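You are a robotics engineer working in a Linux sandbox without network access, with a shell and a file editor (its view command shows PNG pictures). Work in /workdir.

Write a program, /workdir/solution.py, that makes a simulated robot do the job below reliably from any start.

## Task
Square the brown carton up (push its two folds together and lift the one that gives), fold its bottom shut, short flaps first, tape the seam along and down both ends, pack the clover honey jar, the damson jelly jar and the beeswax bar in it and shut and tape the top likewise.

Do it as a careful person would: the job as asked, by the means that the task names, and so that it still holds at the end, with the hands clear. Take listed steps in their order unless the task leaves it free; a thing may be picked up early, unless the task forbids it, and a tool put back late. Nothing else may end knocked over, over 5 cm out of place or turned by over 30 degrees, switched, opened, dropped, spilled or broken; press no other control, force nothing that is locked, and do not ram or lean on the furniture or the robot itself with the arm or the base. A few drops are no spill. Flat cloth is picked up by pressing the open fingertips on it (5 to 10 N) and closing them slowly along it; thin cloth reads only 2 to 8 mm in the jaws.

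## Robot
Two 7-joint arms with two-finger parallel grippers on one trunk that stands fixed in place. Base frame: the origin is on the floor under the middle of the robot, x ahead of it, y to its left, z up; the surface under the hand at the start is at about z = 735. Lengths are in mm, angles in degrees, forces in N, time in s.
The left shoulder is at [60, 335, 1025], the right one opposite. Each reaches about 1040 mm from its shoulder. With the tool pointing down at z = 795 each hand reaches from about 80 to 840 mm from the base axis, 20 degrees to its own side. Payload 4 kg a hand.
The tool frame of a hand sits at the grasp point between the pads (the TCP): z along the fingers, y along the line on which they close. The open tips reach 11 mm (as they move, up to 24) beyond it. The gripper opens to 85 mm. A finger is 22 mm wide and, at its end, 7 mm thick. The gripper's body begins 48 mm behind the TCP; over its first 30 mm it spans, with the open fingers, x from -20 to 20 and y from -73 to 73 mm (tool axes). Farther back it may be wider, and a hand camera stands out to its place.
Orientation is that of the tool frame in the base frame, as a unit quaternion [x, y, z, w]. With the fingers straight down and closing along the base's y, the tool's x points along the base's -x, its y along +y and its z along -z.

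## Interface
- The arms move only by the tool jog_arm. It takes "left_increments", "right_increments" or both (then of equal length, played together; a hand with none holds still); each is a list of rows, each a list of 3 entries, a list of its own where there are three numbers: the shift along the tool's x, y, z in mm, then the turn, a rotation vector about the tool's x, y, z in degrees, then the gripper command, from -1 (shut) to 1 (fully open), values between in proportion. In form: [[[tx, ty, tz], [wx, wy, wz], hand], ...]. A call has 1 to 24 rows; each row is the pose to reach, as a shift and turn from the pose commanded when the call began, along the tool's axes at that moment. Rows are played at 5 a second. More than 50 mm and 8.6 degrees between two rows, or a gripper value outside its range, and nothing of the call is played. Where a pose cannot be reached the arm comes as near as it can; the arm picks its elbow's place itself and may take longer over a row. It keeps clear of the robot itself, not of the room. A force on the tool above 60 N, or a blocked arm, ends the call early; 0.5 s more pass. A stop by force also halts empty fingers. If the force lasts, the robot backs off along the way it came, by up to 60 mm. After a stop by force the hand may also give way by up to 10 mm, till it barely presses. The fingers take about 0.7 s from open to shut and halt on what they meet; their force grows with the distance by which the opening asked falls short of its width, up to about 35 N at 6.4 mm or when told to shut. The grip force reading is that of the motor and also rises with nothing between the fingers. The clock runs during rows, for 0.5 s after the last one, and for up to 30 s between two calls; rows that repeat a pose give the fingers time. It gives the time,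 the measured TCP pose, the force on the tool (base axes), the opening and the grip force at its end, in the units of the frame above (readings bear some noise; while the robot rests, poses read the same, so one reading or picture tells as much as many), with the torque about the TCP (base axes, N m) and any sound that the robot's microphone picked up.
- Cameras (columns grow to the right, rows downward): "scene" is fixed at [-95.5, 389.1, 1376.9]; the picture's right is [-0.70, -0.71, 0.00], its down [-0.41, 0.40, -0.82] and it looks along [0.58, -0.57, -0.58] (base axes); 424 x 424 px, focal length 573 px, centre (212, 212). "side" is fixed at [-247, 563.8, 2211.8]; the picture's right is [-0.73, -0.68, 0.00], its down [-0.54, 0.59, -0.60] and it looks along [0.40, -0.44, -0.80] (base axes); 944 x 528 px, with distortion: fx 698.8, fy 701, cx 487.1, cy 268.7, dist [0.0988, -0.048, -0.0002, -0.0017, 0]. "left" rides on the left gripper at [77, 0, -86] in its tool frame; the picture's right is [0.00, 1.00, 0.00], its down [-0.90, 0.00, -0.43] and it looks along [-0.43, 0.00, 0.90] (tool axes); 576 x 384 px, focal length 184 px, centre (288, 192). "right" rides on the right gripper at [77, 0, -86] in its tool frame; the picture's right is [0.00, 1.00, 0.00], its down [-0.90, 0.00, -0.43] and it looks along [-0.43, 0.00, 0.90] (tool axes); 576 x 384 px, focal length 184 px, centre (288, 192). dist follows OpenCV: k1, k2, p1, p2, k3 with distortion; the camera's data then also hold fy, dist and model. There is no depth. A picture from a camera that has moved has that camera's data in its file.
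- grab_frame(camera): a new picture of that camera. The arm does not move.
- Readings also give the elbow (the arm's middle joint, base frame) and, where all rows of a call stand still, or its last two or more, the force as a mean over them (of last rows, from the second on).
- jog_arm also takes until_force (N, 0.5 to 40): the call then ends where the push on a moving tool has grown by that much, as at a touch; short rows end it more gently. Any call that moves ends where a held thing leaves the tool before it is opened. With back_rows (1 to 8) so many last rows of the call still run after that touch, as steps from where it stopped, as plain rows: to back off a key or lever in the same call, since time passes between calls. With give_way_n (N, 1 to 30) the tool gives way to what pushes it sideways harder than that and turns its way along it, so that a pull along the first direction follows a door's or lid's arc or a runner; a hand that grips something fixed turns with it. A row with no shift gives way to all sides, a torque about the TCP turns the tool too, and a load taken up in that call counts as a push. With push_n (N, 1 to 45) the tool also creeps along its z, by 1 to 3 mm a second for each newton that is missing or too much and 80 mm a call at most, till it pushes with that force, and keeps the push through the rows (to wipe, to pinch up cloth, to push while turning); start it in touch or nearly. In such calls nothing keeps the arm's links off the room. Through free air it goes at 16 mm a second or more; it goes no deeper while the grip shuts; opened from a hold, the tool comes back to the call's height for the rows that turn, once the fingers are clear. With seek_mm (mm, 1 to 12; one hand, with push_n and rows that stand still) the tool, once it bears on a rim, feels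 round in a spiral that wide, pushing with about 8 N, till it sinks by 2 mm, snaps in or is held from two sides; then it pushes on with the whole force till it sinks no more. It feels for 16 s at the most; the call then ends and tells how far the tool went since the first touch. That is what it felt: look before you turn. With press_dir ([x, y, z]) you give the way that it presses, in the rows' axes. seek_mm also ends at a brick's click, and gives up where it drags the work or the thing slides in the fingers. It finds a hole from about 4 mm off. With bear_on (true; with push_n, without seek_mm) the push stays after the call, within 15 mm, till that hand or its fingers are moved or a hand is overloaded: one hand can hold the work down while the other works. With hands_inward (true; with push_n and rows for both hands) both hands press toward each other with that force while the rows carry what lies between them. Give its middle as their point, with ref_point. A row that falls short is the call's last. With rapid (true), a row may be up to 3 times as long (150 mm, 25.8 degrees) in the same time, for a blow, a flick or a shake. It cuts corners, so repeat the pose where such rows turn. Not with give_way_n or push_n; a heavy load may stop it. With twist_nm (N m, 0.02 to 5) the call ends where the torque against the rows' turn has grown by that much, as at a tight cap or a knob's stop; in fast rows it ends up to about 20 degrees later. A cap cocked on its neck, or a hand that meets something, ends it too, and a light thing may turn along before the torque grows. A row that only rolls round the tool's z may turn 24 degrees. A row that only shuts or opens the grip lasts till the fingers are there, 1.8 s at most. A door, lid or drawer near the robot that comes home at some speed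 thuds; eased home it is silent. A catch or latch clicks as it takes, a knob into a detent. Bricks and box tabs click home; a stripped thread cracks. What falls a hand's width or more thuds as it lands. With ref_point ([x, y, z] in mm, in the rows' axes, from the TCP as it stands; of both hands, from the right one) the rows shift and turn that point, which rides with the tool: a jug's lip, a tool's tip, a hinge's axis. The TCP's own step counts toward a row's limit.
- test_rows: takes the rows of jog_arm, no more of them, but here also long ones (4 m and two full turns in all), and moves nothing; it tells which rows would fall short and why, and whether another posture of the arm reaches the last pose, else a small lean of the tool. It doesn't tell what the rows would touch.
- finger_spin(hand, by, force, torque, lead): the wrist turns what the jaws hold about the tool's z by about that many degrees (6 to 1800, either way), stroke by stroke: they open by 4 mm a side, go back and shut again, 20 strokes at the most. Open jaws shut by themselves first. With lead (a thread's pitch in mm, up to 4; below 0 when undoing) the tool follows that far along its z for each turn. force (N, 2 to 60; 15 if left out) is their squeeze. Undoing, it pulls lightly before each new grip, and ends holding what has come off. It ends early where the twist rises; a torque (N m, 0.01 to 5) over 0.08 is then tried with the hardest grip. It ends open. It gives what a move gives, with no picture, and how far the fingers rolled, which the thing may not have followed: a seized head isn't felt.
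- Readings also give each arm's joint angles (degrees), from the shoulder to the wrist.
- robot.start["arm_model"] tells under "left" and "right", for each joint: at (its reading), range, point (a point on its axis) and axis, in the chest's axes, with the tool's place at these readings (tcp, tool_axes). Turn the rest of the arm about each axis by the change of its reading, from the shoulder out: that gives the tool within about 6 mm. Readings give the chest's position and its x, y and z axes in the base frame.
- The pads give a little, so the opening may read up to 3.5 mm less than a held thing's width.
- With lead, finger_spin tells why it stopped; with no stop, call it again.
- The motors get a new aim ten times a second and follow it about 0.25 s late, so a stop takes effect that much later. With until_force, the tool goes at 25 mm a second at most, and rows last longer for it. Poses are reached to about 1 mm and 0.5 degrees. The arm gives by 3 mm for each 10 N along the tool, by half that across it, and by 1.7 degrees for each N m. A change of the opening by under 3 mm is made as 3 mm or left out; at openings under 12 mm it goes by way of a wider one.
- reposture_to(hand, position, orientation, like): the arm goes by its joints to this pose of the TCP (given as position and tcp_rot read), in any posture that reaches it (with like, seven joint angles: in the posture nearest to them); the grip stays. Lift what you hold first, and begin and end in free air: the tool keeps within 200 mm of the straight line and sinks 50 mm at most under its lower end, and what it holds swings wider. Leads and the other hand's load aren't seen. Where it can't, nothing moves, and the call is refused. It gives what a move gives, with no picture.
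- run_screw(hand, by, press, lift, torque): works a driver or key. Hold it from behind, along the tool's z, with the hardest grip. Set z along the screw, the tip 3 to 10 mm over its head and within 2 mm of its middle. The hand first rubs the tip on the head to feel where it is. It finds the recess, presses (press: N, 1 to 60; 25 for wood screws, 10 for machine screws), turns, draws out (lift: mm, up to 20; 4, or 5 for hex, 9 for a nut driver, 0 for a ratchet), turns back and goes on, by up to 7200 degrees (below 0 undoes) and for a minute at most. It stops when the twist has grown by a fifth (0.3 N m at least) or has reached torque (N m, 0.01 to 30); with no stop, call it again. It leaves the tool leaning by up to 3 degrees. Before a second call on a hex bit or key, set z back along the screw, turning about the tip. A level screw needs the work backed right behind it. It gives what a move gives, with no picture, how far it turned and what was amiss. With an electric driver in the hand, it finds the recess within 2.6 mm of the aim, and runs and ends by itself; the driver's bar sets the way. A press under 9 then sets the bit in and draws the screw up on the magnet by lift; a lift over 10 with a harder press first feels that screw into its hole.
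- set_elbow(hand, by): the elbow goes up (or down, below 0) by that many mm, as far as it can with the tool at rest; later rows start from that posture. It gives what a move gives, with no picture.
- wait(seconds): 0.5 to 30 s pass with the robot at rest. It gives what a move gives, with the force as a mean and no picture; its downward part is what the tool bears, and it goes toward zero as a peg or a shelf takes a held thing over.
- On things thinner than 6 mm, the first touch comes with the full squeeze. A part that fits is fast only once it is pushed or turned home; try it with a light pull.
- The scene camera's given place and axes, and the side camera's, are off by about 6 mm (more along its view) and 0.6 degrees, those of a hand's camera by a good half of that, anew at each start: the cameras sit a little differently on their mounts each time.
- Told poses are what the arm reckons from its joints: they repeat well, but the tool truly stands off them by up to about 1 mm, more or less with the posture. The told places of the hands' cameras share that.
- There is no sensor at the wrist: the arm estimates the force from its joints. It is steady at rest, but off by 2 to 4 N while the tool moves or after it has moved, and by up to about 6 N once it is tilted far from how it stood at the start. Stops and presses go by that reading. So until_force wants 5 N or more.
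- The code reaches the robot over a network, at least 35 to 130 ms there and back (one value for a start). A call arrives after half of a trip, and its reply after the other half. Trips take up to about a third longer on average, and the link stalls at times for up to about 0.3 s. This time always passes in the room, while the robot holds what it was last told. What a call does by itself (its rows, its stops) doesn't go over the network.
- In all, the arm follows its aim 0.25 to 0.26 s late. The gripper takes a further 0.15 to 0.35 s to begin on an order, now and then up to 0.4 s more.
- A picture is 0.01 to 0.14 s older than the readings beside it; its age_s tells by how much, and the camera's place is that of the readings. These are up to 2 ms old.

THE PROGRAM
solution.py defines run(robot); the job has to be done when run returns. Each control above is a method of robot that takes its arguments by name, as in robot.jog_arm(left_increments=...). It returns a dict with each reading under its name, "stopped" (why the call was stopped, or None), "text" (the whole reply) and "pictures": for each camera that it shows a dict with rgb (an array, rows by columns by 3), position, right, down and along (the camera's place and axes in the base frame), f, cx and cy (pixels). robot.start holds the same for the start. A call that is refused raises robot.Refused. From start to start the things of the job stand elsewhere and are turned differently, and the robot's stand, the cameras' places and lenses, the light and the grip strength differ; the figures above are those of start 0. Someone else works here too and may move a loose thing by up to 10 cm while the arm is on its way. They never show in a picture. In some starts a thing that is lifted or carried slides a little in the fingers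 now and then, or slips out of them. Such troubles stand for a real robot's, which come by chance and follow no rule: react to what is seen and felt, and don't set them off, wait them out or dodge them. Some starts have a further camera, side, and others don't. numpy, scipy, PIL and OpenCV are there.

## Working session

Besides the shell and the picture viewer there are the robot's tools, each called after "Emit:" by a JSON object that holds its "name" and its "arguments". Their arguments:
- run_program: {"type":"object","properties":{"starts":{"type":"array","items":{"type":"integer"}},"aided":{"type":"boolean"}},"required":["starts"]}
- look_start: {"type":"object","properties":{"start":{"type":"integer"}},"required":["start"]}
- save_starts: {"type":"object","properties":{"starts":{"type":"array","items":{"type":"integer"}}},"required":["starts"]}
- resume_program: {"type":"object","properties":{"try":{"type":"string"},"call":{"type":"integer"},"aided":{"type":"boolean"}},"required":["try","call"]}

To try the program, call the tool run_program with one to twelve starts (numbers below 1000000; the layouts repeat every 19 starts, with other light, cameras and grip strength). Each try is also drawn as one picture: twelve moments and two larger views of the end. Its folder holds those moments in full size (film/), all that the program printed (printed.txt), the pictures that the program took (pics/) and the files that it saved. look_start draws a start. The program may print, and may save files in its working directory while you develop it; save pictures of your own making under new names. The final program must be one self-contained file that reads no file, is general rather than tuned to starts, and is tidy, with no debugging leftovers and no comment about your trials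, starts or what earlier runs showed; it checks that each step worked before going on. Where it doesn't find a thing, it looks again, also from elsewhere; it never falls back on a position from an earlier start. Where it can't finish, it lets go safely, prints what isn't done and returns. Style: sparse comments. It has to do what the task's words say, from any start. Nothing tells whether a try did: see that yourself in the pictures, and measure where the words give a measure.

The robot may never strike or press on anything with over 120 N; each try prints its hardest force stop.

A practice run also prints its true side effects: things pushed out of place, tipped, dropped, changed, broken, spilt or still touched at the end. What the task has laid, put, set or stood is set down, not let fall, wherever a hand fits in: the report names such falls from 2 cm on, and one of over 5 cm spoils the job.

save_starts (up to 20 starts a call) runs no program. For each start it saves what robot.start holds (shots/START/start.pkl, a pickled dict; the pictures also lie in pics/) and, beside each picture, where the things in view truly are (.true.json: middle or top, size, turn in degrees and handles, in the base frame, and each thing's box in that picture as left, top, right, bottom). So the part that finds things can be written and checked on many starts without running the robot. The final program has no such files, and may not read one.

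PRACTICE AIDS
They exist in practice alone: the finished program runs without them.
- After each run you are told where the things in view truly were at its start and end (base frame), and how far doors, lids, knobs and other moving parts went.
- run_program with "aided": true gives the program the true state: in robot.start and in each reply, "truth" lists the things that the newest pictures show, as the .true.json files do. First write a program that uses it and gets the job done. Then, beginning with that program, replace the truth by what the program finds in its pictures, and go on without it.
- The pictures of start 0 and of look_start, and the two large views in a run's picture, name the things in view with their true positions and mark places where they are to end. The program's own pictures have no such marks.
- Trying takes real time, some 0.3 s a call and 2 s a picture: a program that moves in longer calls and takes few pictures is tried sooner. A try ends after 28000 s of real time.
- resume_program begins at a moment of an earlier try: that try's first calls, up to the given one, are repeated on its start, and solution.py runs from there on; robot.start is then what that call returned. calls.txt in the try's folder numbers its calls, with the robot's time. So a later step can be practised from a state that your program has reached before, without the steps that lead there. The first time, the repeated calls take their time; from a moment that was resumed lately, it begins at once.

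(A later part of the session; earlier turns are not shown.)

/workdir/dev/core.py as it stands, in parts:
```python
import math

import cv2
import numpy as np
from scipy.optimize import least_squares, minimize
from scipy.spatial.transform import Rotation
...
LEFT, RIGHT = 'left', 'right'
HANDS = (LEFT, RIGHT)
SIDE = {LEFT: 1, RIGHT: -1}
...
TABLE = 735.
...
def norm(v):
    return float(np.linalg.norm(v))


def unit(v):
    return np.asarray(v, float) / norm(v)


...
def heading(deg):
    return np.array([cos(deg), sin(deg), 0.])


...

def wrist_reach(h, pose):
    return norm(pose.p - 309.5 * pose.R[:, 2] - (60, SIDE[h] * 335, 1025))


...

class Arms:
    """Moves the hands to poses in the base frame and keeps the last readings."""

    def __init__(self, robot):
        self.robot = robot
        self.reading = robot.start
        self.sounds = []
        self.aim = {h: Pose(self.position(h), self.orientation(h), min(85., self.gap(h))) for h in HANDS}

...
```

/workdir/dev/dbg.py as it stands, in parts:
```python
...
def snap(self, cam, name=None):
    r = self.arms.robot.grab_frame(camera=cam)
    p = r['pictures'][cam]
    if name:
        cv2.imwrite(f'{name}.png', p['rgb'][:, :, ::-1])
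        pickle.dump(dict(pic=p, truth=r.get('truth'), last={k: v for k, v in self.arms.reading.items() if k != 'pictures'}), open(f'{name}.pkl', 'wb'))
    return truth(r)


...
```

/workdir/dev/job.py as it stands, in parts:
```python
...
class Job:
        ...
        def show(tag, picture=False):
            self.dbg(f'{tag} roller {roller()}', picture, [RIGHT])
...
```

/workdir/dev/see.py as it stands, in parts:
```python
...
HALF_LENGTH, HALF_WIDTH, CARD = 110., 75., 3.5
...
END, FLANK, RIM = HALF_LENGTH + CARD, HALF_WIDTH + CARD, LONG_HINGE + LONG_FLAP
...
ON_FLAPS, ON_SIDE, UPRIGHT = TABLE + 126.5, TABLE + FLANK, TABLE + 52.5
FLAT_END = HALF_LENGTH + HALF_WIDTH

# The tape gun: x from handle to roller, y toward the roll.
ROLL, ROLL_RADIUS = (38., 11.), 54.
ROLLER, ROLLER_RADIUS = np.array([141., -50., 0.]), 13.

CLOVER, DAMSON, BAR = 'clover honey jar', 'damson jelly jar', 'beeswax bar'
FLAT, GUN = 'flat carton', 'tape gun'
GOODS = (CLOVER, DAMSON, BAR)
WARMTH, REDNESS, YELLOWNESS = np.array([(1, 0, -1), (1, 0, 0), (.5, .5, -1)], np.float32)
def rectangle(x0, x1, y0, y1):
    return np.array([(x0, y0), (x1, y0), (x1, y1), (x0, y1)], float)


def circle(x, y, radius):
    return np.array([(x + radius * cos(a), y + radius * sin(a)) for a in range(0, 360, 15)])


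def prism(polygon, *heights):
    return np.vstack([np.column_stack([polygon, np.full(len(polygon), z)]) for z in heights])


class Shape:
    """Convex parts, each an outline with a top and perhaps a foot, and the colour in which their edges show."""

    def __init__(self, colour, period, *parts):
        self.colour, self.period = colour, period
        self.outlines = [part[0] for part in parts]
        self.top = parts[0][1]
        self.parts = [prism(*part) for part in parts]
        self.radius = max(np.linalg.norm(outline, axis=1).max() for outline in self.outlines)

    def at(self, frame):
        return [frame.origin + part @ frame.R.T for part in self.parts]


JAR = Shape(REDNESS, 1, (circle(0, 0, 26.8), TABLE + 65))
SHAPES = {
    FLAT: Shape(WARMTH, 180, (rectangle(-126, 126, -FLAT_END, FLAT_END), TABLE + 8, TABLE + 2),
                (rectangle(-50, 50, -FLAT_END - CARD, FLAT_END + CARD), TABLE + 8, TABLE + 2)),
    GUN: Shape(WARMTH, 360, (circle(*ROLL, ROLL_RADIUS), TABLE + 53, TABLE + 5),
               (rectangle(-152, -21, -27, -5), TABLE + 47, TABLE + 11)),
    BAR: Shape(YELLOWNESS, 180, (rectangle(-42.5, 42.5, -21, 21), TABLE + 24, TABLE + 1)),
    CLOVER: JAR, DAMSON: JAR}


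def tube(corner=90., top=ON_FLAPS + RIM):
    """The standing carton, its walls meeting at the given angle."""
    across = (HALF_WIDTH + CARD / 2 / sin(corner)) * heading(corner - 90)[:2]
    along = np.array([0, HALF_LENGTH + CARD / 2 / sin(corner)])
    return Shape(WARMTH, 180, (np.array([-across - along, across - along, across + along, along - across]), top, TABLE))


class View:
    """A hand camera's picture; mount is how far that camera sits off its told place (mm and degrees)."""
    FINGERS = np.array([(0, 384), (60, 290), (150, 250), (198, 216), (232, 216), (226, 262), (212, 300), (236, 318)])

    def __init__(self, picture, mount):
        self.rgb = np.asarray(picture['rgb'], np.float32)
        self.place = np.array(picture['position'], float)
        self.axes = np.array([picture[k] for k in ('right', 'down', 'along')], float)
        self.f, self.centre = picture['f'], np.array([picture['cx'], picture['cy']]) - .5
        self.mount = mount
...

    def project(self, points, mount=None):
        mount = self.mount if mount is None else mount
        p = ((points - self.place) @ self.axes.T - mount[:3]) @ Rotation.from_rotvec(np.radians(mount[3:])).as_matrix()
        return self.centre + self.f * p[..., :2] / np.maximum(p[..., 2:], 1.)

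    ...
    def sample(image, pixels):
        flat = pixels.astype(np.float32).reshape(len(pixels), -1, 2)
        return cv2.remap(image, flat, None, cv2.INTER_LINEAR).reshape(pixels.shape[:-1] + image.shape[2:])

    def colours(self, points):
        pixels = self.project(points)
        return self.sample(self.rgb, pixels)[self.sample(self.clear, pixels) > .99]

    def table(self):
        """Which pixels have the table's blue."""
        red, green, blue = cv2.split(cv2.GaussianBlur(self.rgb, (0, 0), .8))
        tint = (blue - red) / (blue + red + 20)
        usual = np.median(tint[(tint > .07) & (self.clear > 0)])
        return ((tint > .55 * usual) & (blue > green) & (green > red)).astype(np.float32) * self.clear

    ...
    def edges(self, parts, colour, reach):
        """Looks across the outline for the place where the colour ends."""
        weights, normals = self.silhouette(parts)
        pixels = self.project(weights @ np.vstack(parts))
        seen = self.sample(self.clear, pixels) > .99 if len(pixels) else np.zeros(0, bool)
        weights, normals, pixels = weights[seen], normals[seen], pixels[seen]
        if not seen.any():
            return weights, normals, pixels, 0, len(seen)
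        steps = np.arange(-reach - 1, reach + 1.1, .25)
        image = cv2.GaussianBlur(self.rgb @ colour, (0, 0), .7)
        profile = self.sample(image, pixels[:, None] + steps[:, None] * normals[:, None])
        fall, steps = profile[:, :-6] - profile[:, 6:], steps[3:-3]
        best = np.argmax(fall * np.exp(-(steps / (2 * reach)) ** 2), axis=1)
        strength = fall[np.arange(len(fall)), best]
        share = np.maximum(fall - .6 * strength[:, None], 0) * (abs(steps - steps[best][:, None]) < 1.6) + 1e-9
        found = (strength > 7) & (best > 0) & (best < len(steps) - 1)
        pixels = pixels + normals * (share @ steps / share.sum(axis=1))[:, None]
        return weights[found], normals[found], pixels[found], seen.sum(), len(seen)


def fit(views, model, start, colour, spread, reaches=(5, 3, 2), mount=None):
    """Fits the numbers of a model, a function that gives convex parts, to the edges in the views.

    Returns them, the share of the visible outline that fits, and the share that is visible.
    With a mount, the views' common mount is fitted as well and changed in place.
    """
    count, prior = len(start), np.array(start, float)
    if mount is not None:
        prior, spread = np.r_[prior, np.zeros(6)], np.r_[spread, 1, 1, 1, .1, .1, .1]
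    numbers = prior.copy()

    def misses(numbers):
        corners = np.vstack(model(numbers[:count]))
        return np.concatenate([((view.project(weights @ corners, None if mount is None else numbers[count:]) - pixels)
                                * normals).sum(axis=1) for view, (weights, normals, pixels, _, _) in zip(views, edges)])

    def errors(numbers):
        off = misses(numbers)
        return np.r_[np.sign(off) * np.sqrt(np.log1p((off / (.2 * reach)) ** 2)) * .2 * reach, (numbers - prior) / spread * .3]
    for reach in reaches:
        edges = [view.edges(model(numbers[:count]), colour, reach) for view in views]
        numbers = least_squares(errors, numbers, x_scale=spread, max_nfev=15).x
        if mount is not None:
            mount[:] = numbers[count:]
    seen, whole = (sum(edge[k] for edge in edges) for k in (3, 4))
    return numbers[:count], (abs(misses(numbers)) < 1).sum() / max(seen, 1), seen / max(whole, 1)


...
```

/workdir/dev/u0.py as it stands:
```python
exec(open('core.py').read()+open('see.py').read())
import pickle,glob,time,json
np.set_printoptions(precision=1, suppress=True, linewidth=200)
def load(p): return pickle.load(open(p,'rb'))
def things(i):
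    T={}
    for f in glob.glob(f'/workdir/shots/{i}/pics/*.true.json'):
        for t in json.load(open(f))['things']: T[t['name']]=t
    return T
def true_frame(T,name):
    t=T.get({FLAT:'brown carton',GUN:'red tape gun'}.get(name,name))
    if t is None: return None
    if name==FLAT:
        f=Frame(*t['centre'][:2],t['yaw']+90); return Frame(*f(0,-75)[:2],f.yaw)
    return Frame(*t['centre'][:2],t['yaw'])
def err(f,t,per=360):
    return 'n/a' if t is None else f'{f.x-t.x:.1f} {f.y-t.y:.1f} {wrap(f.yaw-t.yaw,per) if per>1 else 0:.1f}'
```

```bash
cd /workdir/dev; cp job.py job_old.py; cp core.py core_old.py; python3 - <<'E'
s=open('core.py').read()
a=s.index('def wrist_reach'); b=s.index('class Arms:')
s=s[:a]+'''def strain(h, pose):
    """By how much a pose lies outside the arm's easy range, in mm and degrees; 0 inside it."""
    reach = pose.p - 309.5 * pose.R[:, 2] - (60, SIDE[h] * 335, 1025)
    length, out = norm(reach), unit(reach)
    along = min((length ** 2 + 421 ** 2 - 314 ** 2) / (2 * length), 421)
    elbow = out * along + unit(Z - out * out[2]) * math.sqrt(421 ** 2 - along ** 2)
    bend = math.degrees(math.acos(np.clip(unit(reach - elbow) @ pose.R[:, 2], -1, 1)))
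    return max(0., 290 - length, length - 705, bend - 108)


class Frame:
    """A place and yaw on the table: x points away from the robot, y to its left, z is the height.

    The skew turns the x axis alone, as the short walls of a carton that is not square are turned.
    """

    def __init__(self, x, y, yaw=0., skew=0.):
        self.x, self.y, self.yaw, self.skew = float(x), float(y), float(yaw), float(skew)
        self.R = np.column_stack([heading(yaw), heading(yaw + 90), Z])
        self.axes = np.array([heading(yaw + skew), heading(yaw + 90), Z])
        self.origin = np.array([x, y, 0.])

    def __call__(self, x, y, z=0.):
        return self.place((x, y, z))

    def place(self, points):
        return self.origin + np.asarray(points) @ self.axes

    def local(self, points):
        return (np.asarray(points) - self.origin) @ self.R

    def tool(self, turn, lean=0., toward=0.):
        return tool(turn + self.yaw, lean, toward + self.yaw)

    def turned(self, by):
        return Frame(self.x, self.y, self.yaw + by, self.skew)

    def distance(self, other):
        return norm(self.origin - other.origin)

    def toward(self, other, k):
        return Frame(self.x + (other.x - self.x) * k, self.y + (other.y - self.y) * k,
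                     self.yaw + (other.yaw - self.yaw) * k)


'''+s[b:]
s=s.replace('from scipy.optimize import least_squares, minimize','from scipy.optimize import least_squares')
open('core.py','w').write(s)
s=open('see.py').read()
a=s.index('class Shape:'); b=s.index('class View:'); c=s.index('def fit(')
head=s[:a].replace('''ROLL, ROLL_RADIUS = (38., 11.), 54.
ROLLER, ROLLER_RADIUS = np.array([141., -50., 0.]), 13.''','''ROLL, ROLL_RADIUS = (36.1, 9.6), 54.4
ROLLER, ROLLER_RADIUS = (141., -51.3), 13.''')
s=head+'''class Shape:
    """Convex parts, each an outline with a top and perhaps a foot, and the colour in which their edges show."""

    def __init__(self, colour, period, *parts, skews=(0.,)):
        self.colour, self.period, self.skews = colour, period, skews
        self.outlines = [part[0] for part in parts]
        self.top = parts[0][1]
        self.parts = [prism(*part) for part in parts]
        self.radius = max(np.linalg.norm(outline, axis=1).max() for outline in self.outlines)

    def at(self, frame):
        return [frame.place(part) for part in self.parts]

    def border(self, frame, step=8.):
        """Points along the outline of the top, and the inward normals there."""
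        points, inward = [], []
        for outline in self.outlines:
            corners = frame.place(prism(outline, self.top))
            for a, b in zip(corners, np.roll(corners, -1, axis=0)):
                shares = np.linspace(0, 1, 2 * math.ceil(norm(b - a) / step) + 1)[1::2]
                points += [a + k * (b - a) for k in shares]
                inward += [unit((a[1] - b[1], b[0] - a[0]))] * len(shares)
        return np.array(points), np.array(inward)


def jar(foot):
    return Shape(REDNESS, 1, (circle(0, 0, 26.9), foot + 67))


def bar(foot):
    return Shape(YELLOWNESS, 180, (rectangle(-42.5, 42.5, -21.2, 21.2), foot + 25, foot + 1))


def carton(top, near=-FLANK, far=FLANK, **options):
    return Shape(WARMTH, 180, (rectangle(near, far, -END, END), top, TABLE + 2), **options)


SHEET = Shape(WARMTH, 180, (rectangle(-127, 127, -FLAT_END, FLAT_END), TABLE + 11))
SHAPES = {
    FLAT: Shape(WARMTH, 360, (rectangle(-127.7, 127.7, -183, SLOT), TABLE + 14, TABLE + 11),
                (rectangle(-126.1, 126.1, SLOT, 183.4), TABLE + 9, TABLE + 3),
                (rectangle(-50, 50, -184.3, 187.1), TABLE + 9, TABLE + 3)),
    GUN: Shape(WARMTH, 360, (circle(*ROLL, ROLL_RADIUS), TABLE + 56, TABLE + 5),
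               (rectangle(-152.8, -23.6, -28.1, -6.5), TABLE + 43.5, TABLE + 15.4)),
    BAR: bar(TABLE), CLOVER: jar(TABLE), DAMSON: jar(TABLE)}
TUBE = carton(ON_FLAPS + RIM - 2, skews=(0., -12., -24., -36., -48., 12.))


'''+s[b:c]+'''def fit(views, things, reaches=(5, 3, 2), mounts=()):
    """Fits things, each a shape and its rough frame, to the edges in the views; also the mounts, if given.

    Each frame that is returned tells which share of its outline was seen, and which share of that fits.
    """
    prior = np.concatenate([(f.x, f.y, f.yaw, f.skew) for _, f in things] + [np.zeros(6 * len(mounts))])
    spread = np.concatenate([(30, 30, 10, 15 if len(shape.skews) > 1 else .01) for shape, _ in things]
                            + [(2, 2, 8, .25, .25, .25)] * len(mounts))
    split = 4 * len(things)
    numbers = np.concatenate([prior[:split], *mounts])

    def unpack(numbers):
        for mount, values in zip(mounts, numbers[split:].reshape(-1, 6)):
            mount[:] = values
        return [Frame(*values) for values in numbers[:split].reshape(-1, 4)]

    def misses(numbers):
        corners = [np.vstack(shape.at(frame)) for (shape, _), frame in zip(things, unpack(numbers))]
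        return [np.concatenate([((view.project(edge.weights @ points) - edge.pixels) * edge.normals).sum(axis=1)
                                for view, edge in zip(views, row)]) for points, row in zip(corners, edges)]

    def errors(numbers):
        off, soft = np.concatenate(misses(numbers)), .2 * reach
        return np.r_[np.sign(off) * np.sqrt(np.log1p((off / soft) ** 2)) * soft, (numbers - prior) / spread * .6]
    for reach in reaches:
        edges = [[view.edges(shape.at(frame), shape.colour, reach) for view in views]
                 for (shape, _), frame in zip(things, unpack(numbers))]
        numbers = least_squares(errors, numbers, x_scale=spread, max_nfev=10).x
    frames = unpack(numbers)
    for frame, off, row in zip(frames, misses(numbers), edges):
        seen = sum(edge.seen for edge in row)
        frame.seen = seen / max(1, sum(edge.whole for edge in row))
        frame.fits = (abs(off) < 1.2).sum() / max(1, seen)
    return frames


def search(views, shape, centre, reach, yaws=None, count=1, cell=3.):
    """The likeliest places of a shape within reach of a centre, each with a score of up to 1."""
    margin = int(shape.radius * (1.25 if len(shape.skews) > 1 else 1) / cell) + 2
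    xs, ys = (c + cell * np.arange(-n, n + 1) for c, n in zip(centre, np.int32(np.divide(reach, cell)) + margin))
    grid = np.stack(np.broadcast_arrays(xs[:, None], ys, shape.top), axis=-1)
    slope, votes = np.zeros((2, len(xs), len(ys)), np.float32), .3
    for view in views:
        pixels = view.project(grid)
        clear = cv2.erode(view.sample(view.clear, pixels), np.ones((5, 5))) > .99
        steep = np.array(np.gradient(cv2.GaussianBlur(view.sample(view.rgb @ shape.colour, pixels), (0, 0), 1.2)))
        slope += steep / np.maximum(np.hypot(*steep), 6) * clear
        votes = votes + clear
    slope /= np.float32(votes)
    if yaws is None:
        yaws = np.arange(-shape.period / 2, shape.period / 2, math.degrees(2 * cell / shape.radius))
    poses = [Frame(0, 0, yaw, skew) for yaw in yaws for skew in shape.skews]
    rows, columns = len(xs) - 2 * margin, len(ys) - 2 * margin
    best, which = np.full((rows, columns), -1.), np.zeros((rows, columns), int)
    for k, pose in enumerate(poses):
        points, inward = shape.border(pose, 3 * cell)
        score = sum(a * slope[0, i:i + rows, j:j + columns] + b * slope[1, i:i + rows, j:j + columns] for (i, j), (a, b)
                    in zip(np.int32(np.rint(points[:, :2] / cell)) + margin, np.float32(inward))) / len(points)
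        which[score > best] = k
        best = np.maximum(best, score)
    places = []
    for _ in range(count):
        i, j = np.unravel_index(best.argmax(), best.shape)
        places.append(Frame(xs[i + margin], ys[j + margin], poses[which[i, j]].yaw, poses[which[i, j]].skew))
        places[-1].score = best[i, j]
        cv2.circle(best, (int(j), int(i)), int(40 / cell), -1, -1)
    return places


def colour_at(views, points):
    """The middle colour that the views show at some points."""
    samples = np.vstack([view.colours(points) for view in views])
    return np.median(samples, axis=0) if len(samples) > 2 else np.full(3, np.nan)


def patch(frame, xs, ys, zs):
    return frame.place(np.stack(np.meshgrid(xs, ys, zs), axis=-1).reshape(-1, 3))


def slot_to_left(views, sheet):
    """Turns the flat carton's frame so that the slot between its flaps lies at positive y."""
    across = np.r_[-115:-60:6, 65:120:6]

    def darkest(side):
        levels = [colour_at([view], patch(sheet, across, y, TABLE + 12)).sum() for view in views
                  for y in side * SLOT + np.arange(-14, 15, 2)]
        levels = np.reshape(levels, (len(views), -1))
        return sum(np.median(row) - row.min() for row in levels if not np.isnan(row).any())
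    return sheet if darkest(1) >= darkest(-1) else sheet.turned(-180 * np.sign(sheet.yaw or 1))


def looks_like(name, views, frame, top):
    """Tells things with like outlines apart by the colour of their tops."""
    middle = Frame(*frame(*ROLL)[:2]) if name == GUN else frame
    red, green, blue = colour_at(views, patch(middle, *[np.linspace(-16, 16, 17)] * 2, top))
    if name == BAR:
        return green > blue + 30 and red < 1.3 * green
    if name == GUN:
        return red > green + 50
    if name == DAMSON:
        return red >= green and green < blue + 25
    return name != CLOVER or (red < green < blue + 12)


def find(views, name, shape, centre, reach, yaws=None):
    """Where the views show a thing, or None."""
    large = shape.radius > 100
    for place in search(views, SHEET if name == FLAT else shape, centre, reach, yaws, 2 if large else 4, 4. if large else 3.):
        if place.score > (.25 if large else .5):
            frame, = fit(views, [(shape, slot_to_left(views, place) if name == FLAT else place)], (7, 4, 2) if large else (4, 2))
            if frame.fits > .5 and looks_like(name, views, frame, shape.top):
                return frame
    return None
'''
s=s.replace("FLAT_END = HALF_LENGTH + HALF_WIDTH","FLAT_END, SLOT = HALF_LENGTH + HALF_WIDTH, HALF_LENGTH - HALF_WIDTH")
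s=s.replace('''    def project(self, points, mount=None):
        mount = self.mount if mount is None else mount
        p = ((points - self.place) @ self.axes.T - mount[:3]) @ Rotation.from_rotvec(np.radians(mount[3:])).as_matrix()
''','''    def project(self, points):
        p = (points - self.place) @ self.axes.T - self.mount[:3]
        p = p + np.cross(p, np.radians(self.mount[3:]))
''')
s=s.replace("return weights, normals, pixels, 0, len(seen)","return Edges(weights, normals, pixels, 0, len(seen))")
s=s.replace("return weights[found], normals[found], pixels[found], seen.sum(), len(seen)","return Edges(weights[found], normals[found], pixels[found], seen.sum(), len(seen))")
s=s.replace("class View:","Edges = namedtuple('Edges', 'weights normals pixels seen whole')\n\n\nclass View:")
open('see.py','w').write(s)
s=open('core.py').read().replace('import math\n','import math\nfrom collections import namedtuple\n'); open('core.py','w').write(s)
E
cat > u1.py <<'E'
exec(open('u0.py').read())
M=load('mounts.pkl')
for s in (13,15,2,6,17):
    T=things(s); V={}; mounts={h:np.zeros(6) for h in HANDS}
    for h in HANDS:
        D=[load(f'/workdir/runs/046_start{s}/s{k}{h}.pkl') for k in range(3)]
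        for d in D: T.update({t['name']:t for t in d['truth']})
        V[h]=[View(d['pic'],mounts[h]) for d in D]
    t0=time.time(); A=V[LEFT]+V[RIGHT]
    sheet,s2=search(A,SHEET,(460,-130),(260,330),count=2,cell=5.)
    flat,=fit(A,[(SHAPES[FLAT],slot_to_left(A,sheet))],(9,5,3),list(mounts.values()))
    print(s,'flat',err(flat,true_frame(T,FLAT)),f'{sheet.score:.2f} {s2.score:.2f} q={flat.fits:.2f} t={time.time()-t0:.1f}',*[(mounts[h]-M[s][i])*[1,1,1,10,10,10] for i,h in enumerate(HANDS)])
    F={FLAT:flat,GUN:find(V[RIGHT],GUN,SHAPES[GUN],(480,-500),(280,350))}
    for k in GOODS: F[k]=find(V[LEFT],k,SHAPES[k],(480,150),(330,400))
    R=fit(A,[(SHAPES[k],f) for k,f in F.items()],(3,2),list(mounts.values()))
    print('   ',*[f'[{k[:4]} {err(f,true_frame(T,k),SHAPES[k].period)} q={F[k].fits:.2f},{f.fits:.2f}]' for k,f in zip(F,R)],f't={time.time()-t0:.1f}')
    print('   ',*[(mounts[h]-M[s][i])*[1,1,1,10,10,10] for i,h in enumerate(HANDS)])
E
python3 u1.py
```

```text
13 flat -1.4 -0.6 0.1 0.91 0.50 q=0.96 t=0.3 [-0.1  0.6 -0.1  0.7 -0.   0.4] [ 0.   0.1 -0.7 -0.2  0.1 -0.5]
    [flat -1.1 -0.6 0.0 q=0.96,0.96] [tape -0.0 -1.6 0.0 q=0.99,0.98] [clov -0.6 1.2 0.0 q=0.93,0.96] [dams -0.8 0.4 0.0 q=0.92,0.94] [bees 0.3 0.5 -0.2 q=0.94,0.92] t=1.4
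    [-0.   0.4  0.2  0.6  0.  -0.1] [-0.1 -0.2 -0.7 -0.5 -0.1  0.6]
15 flat -0.9 0.3 -0.4 0.87 0.47 q=0.91 t=0.3 [-1.8  2.8  1.3  4.1  1.6  1.1] [-0.3  0.4 -1.5 -0.1  0.4 -0.7]Traceback (most recent call last):
  File "/workdir/dev/u1.py", line 15, in <module>
    R=fit(A,[(SHAPES[k],f) for k,f in F.items()],(3,2),list(mounts.values()))
  File "<string>", line 413, in fit
AttributeError: 'NoneType' object has no attribute 'x'
```

```bash
cd /workdir/dev; cat > u4.py <<'E'
exec(open('u0.py').read())
def col(V,f,top):
    s=np.vstack([v.colours(patch(f,*[np.linspace(-16,16,17)]*2,top)) for v in V]); return np.round(s.mean(0)).astype(int) if len(s)>50 else None
for s in range(19):
    T=things(s); P=load(f'/workdir/shots/{s}/start.pkl')['pictures']
    for h in HANDS:
        V=[View(P[h],np.zeros(6))]; out=[]
        for k in (CLOVER,DAMSON,BAR,FLAT,GUN):
            f=true_frame(T,k)
            if f and k==GUN: f=Frame(*f(*ROLL)[:2])
            c=f and col(V,f,SHAPES[k].top)
            if c is not None and ((h==LEFT)!=(k==GUN)): out.append(f'{k[:2]}{c}')
        t=V[0].rgb[V[0].table()>0]
        print(s if h==LEFT else '',*out,'T',np.median(t,axis=0).astype(int),end=' ' if h==LEFT else '\n')
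E
python3 u4.py
```

```text
0 cl[151 174 205] da[204 134 136] be[204 180  93] fl[155 132 103] T [ 94 117 146]  T [ 95 119 151]
1 cl[107 138 188] da[212 155 161] be[238 210 111] fl[173 146 119] T [ 94 117 156]  T [ 82 103 139]
2 cl[120 155 208] da[222 166 171] be[218 194 105] fl[169 145 117] T [104 131 167]  T [103 134 178]
3 cl[163 186 222] da[226 165 167] be[221 194  97] fl[180 153 120] T [105 129 161]  T [112 129 156]
4 cl[148 178 217] da[193 126 128] be[215 197 107] fl[151 133 108] T [ 89 117 153]  ta[143  57  59] T [ 73  95 122]
5 cl[190 207 237] da[230 181 189] be[244 222 140] fl[190 167 142] T [117 144 182]  T [122 156 196]
6 cl[179 203 234] da[228 167 171] fl[194 170 138] T [123 152 187]  T [105 132 164]
7 cl[150 177 220] da[220 170 173] be[235 215 121] fl[169 149 121] T [108 138 173]  ta[168  62  63] T [100 127 159]
8 cl[160 190 228] da[245 202 203] be[252 240 131] fl[228 196 155] T [138 162 192]  ta[229 104 102] T [137 160 190]
9 cl[174 199 227] da[214 144 149] be[224 202 112] fl[176 155 128] T [105 134 170]  ta[180  74  81] T [ 94 122 161]
10 cl[150 173 204] be[200 184 101] fl[165 145 114] T [ 96 120 148]  ta[185  75  75] T [107 132 160]
11 cl[166 184 212] da[209 125 122] be[224 194  99] fl[176 146 111] T [108 127 151]  T [127 152 182]
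12 cl[136 161 202] da[202 152 155] be[197 176  88] fl[144 124  95] T [ 86 110 141]  ta[160  67  67] T [ 86 106 132]
13 cl[116 141 187] da[199 115 113] be[203 175  86] fl[151 124  95] T [ 93 113 140]  ta[157  66  65] T [ 88 107 132]
14 cl[143 177 219] da[227 144 145] be[245 224 146] fl[210 185 158] T [135 158 189]  ta[248 120 125] T [151 183 226]
15 cl[242 254 254] da[244 166 166] be[255 255 205] fl[249 236 204] T [170 211 253]  T [119 148 189]
16 cl[174 198 228] da[191 121 120] be[236 214 118] T [101 129 162]  ta[167  60  60] T [ 98 123 154]
17 cl[110 140 184] da[179 118 123] be[190 175 106] fl[139 123 102] T [ 87 111 142]  T [111 136 172]
18 cl[137 171 214] da[226 178 181] be[212 191 114] fl[188 162 131] T [127 154 185]  T [136 163 195]
```

```bash
cd /workdir/dev; python3 - <<'E'
s=open('see.py').read()
s=s.replace('''"""The middle colour that''','''"""The mean colour that''').replace("return np.median(samples, axis=0) if","return samples.mean(axis=0) if")
s=s.replace("return red >= green and green < blue + 25","return red > green + 1 and green < blue + 22").replace("(red < green < blue + 12)","red - 1 <= green < blue + 10").replace("red < 1.3 * green","red < 1.25 * green")
open('see.py','w').write(s)
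E
python3 u1.py
```

```text
13 flat -1.4 -0.6 0.1 0.91 0.50 q=0.96 t=0.3 [-0.1  0.6 -0.1  0.7 -0.   0.4] [ 0.   0.1 -0.7 -0.2  0.1 -0.5]
    [flat -1.1 -0.6 0.0 q=0.96,0.96] [tape -0.0 -1.6 0.0 q=0.99,0.98] [clov -0.6 1.2 0.0 q=0.93,0.96] [dams -0.8 0.4 0.0 q=0.92,0.94] [bees 0.3 0.5 -0.2 q=0.94,0.92] t=1.4
    [-0.   0.4  0.2  0.6  0.  -0.1] [-0.1 -0.2 -0.7 -0.5 -0.1  0.6]
15 flat -0.9 0.3 -0.4 0.87 0.47 q=0.91 t=0.3 [-1.8  2.8  1.3  4.1  1.6  1.1] [-0.3  0.4 -1.5 -0.1  0.4 -0.7]Traceback (most recent call last):
  File "/workdir/dev/u1.py", line 15, in <module>
    R=fit(A,[(SHAPES[k],f) for k,f in F.items()],(3,2),list(mounts.values()))
  File "<string>", line 413, in fit
AttributeError: 'NoneType' object has no attribute 'x'
```

```bash
cd /workdir/dev; cat > u5.py <<'E'
exec(open('u0.py').read())
M=load('mounts.pkl'); s=15
V=[View(load(f'/workdir/runs/046_start{s}/s{k}left.pkl')['pic'],M[s][0]) for k in range(3)]
for k in (CLOVER,BAR):
  for p in search(V,SHAPES[k],(480,150),(330,400),count=3):
    f,=fit(V,[(SHAPES[k],p)],(4,2)); print(k,p.origin,p.score,f.fits,[colour_at([v],patch(f,*[np.linspace(-16,16,17)]*2,SHAPES[k].top)) for v in V])
E
python3 u5.py
```

```text
clover honey jar [444. 207.   0.] 0.8995835781097412 0.9861111111111112 [array([243.7, 191.2, 191.4], dtype=float32), array([251.8, 242.8, 248. ], dtype=float32), array([245. , 204. , 205.4], dtype=float32)]
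clover honey jar [435. 105.   0.] 0.8737275004386902 0.8055555555555556 [array([252.9, 254.5, 254.5], dtype=float32), array([198.7, 242.5, 249.2], dtype=float32), array([253. , 254.5, 254.5], dtype=float32)]
clover honey jar [333. 105.   0.] 0.4273815453052521 0.2222222222222222 [array([243.6, 245.1, 225.4], dtype=float32), array([247. , 248.4, 222.4], dtype=float32), array([244.1, 248.7, 230.5], dtype=float32)]
beeswax bar [327. 108.   0.] 0.8416993021965027 0.7619047619047619 [array([254.7, 254.7, 229.4], dtype=float32), array([254.7, 254.7, 224. ], dtype=float32), array([254.4, 254.5, 226.9], dtype=float32)]
beeswax bar [ 651. -147.    0.] 0.4902714490890503 0.29333333333333333 [array([253.7, 253.3, 252.7], dtype=float32), array([nan, nan, nan]), array([183.4, 156.8, 130.2], dtype=float32)]
beeswax bar [534. -81.   0.] 0.4651552438735962 0.4482758620689655 [array([254.8, 254.8, 235.8], dtype=float32), array([254.8, 254.2, 225.5], dtype=float32), array([254.7, 254.7, 237.5], dtype=float32)]
```

```bash
cd /workdir/dev; sed -i 's/return green > blue + 30 and red < 1.25 \* green/return green > blue + 15 and red < 1.25 * green/' see.py; python3 u1.py | cut -c1-220; grep -A1 -E "^\[(gun|give|upA|half|edgeB|wallB|cut|off)" ../runs/044_start7/printed.txt | grep -v "^--" | cut -c1-190; python3 -c "
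import pickle;S=pickle.load(open('/workdir/shots/7/start.pkl','rb'));print(S['arm_model']['right']['range'])"
```

```text
13 flat -1.4 -0.6 0.1 0.91 0.50 q=0.96 t=0.3 [-0.1  0.6 -0.1  0.7 -0.   0.4] [ 0.   0.1 -0.7 -0.2  0.1 -0.5]
    [flat -1.1 -0.6 0.0 q=0.96,0.96] [tape -0.0 -1.6 0.0 q=0.99,0.98] [clov -0.6 1.2 0.0 q=0.93,0.96] [dams -0.8 0.4 0.0 q=0.92,0.94] [bees 0.3 0.5 -0.2 q=0.94,0.92] t=1.4
    [-0.   0.4  0.2  0.6  0.  -0.1] [-0.1 -0.2 -0.7 -0.5 -0.1  0.6]
15 flat -0.9 0.3 -0.4 0.87 0.47 q=0.91 t=0.3 [-1.8  2.8  1.3  4.1  1.6  1.1] [-0.3  0.4 -1.5 -0.1  0.4 -0.7]
    [flat -0.8 0.4 -0.4 q=0.91,0.90] [tape 0.0 -1.5 -0.2 q=0.94,0.93] [clov -1.2 0.7 0.0 q=0.82,0.83] [dams 0.2 0.6 0.0 q=0.96,0.96] [bees -1.0 -0.1 -2.0 q=0.80,0.77] t=1.4
    [-1.2  2.3  1.3  3.4  1.1  0.9] [-0.3  0.1 -1.3 -0.1  0.3 -0.5]
2 flat -1.4 -0.6 -0.3 0.90 0.51 q=0.98 t=0.3 [ 0.4  1.   0.1  1.3 -0.4  0.3] [-0.1  0.9  1.2  1.5  0.3 -1. ]
    [flat -1.3 -0.4 -0.3 q=0.98,0.99] [tape -1.2 0.4 0.2 q=0.95,0.94] [clov -0.8 0.6 0.0 q=0.76,0.75] [dams -0.4 0.5 0.0 q=0.90,0.93] [bees 0.6 1.3 0.5 q=1.00,0.99] t=1.5
    [ 0.1  1.2  0.3  1.6 -0.1  0.3] [-0.4  0.6  0.8  1.1  0.7 -0.6]
6 flat -0.5 -0.5 -0.3 0.81 0.40 q=0.86 t=0.3 [-0.3  0.1 -0.9 -0.3  0.4 -0.8] [ 0.8 -0.8 -0.4 -1.4 -0.6 -0.8]
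    [flat -0.6 -0.5 -0.4 q=0.86,0.86] [tape -0.3 -0.5 -0.6 q=0.96,0.94] [clov -0.3 1.5 0.0 q=0.74,0.71] [dams -0.2 1.5 0.0 q=0.97,0.98] [bees 0.5 1.7 0.8 q=0.97,0.91] t=1.4
    [ 0.1  0.5 -0.2  0.6 -0.4 -0.2] [ 0.6 -1.8 -0.4 -2.7 -0.4 -0.8]
17 flat 1.4 2.2 0.0 0.91 0.52 q=0.97 t=0.3 [-1.1  0.6 -0.5  0.2  1.  -0.8] [ 0.6  0.4 -0.6  0.5 -0.8  0.8]
    [flat 0.7 2.1 -0.0 q=0.97,0.99] [tape 1.3 2.7 0.6 q=0.94,0.91] [clov 2.0 1.6 0.0 q=0.85,0.86] [dams 1.1 2.5 0.0 q=0.89,0.94] [bees 1.1 3.6 -0.5 q=0.95,0.94] t=1.5
    [-0.8  1.2  0.3  1.5  0.3  0.2] [ 0.3  0.7  0.1  1.3 -0.4 -0. ]
[gun] t=451.6 
   r [ 406.9 -635.8  764. ] lag [-0.7 -1.  -0. ] F [ 1.4 -1.6 -0.4] T [-0.1  0.4  0.3] 21.8 -100 63 -47 124 37 -6 46 ez 1217.9
[give 6.1 roller [  -1.1 -125.6  -57.9]] t=474.5 ['rip']
   r [ 546.7 -404.3  946.2] lag [ 0.1 -2.5  0.2] F [ 2.4 -6.3 -5.8] T [-0.4 -0.1  0.6] 21.8 -78 84 -107 113 73 56 160 ez 1074.1
[upA roller [  -1.3 -125.1   -3.3]] t=477.5 ['snap', 'rip', 'rip']
   r [ 546.6 -403.5 1001. ] lag [-0.  -1.7 -1. ] F [ 2.3 -3.3 -6.8] T [-0.7 -0.1  0.3] 21.8 -77 79 -113 109 67 60 160 ez 1108.2
[half roller [  0.7 -24.5  13.5]] t=485.6 ['rip', 'rip', 'rip', 'rip']
   r [ 483.1 -260.  1038.1] lag [-0.3 -0.6  2.8] F [ 1.9 -3.5  4.2] T [0.5 0.2 0.5] 21.8 -70 51 -116 129 82 51 122 ez 1295.9
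[edgeB roller [ -0.9 131.2  -2.5]] t=506.9 ['rip', 'rip', 'rip', 'rip']
   r [354.7  28.1 978. ] lag [-1.  -0.2 -2.4] F [ 2.4 -0.4 -3.9] T [-0.   0.4  0.1] 21.8 57 45 -46 108 80 102 89 ez 1324.1
[give 6.3 roller [ -2.1 125.8  -7.2]] t=509.2 ['rip']
   r [356.9  20.2 975.6] lag [-3.5  2.4 -1.8] F [ 1.6  2.7 -4.1] T [0.8 0.8 0.4] 21.8 56 44 -45 110 79 100 88 ez 1333.0
[wallB roller [ -2.  125.8 -59.6]] t=512.1 ['rip', 'snap', 'rip']
   r [357.   20.  923.4] lag [-3.4  2.2 -1. ] F [ 1.2  4.6 -4.5] T [0.6 0.7 0.1] 21.8 58 50 -42 111 82 98 81 ez 1299.0
[cut-40 roller [ -1.5 127.3 -60. ]] t=514.4 ['snap']
   r [369.8  -8.4 945.3] lag [-3.5  3.  -2. ] F [-1.6  4.6 -4.9] T [0.8 0.6 0.4] 21.8 48 40 -48 120 83 88 76 ez 1352.1
[off roller [ -1.  170.2  38.1]] t=517.8 
   r [ 369.6   -6.1 1059.6] lag [-1.7  0.7 -2.2] F [ 2.3  1.8 -6.1] T [-0.1  0.4 -0.1] 21.8 30 19 -60 114 72 76 93 ez 1424.1
[[-175.0, 175.0], [-126.0, 126.0], [-175.0, 175.0], [2.0, 145.0], [-175.0, 175.0], [-117.0, 117.0], [-175.0, 175.0]]
```

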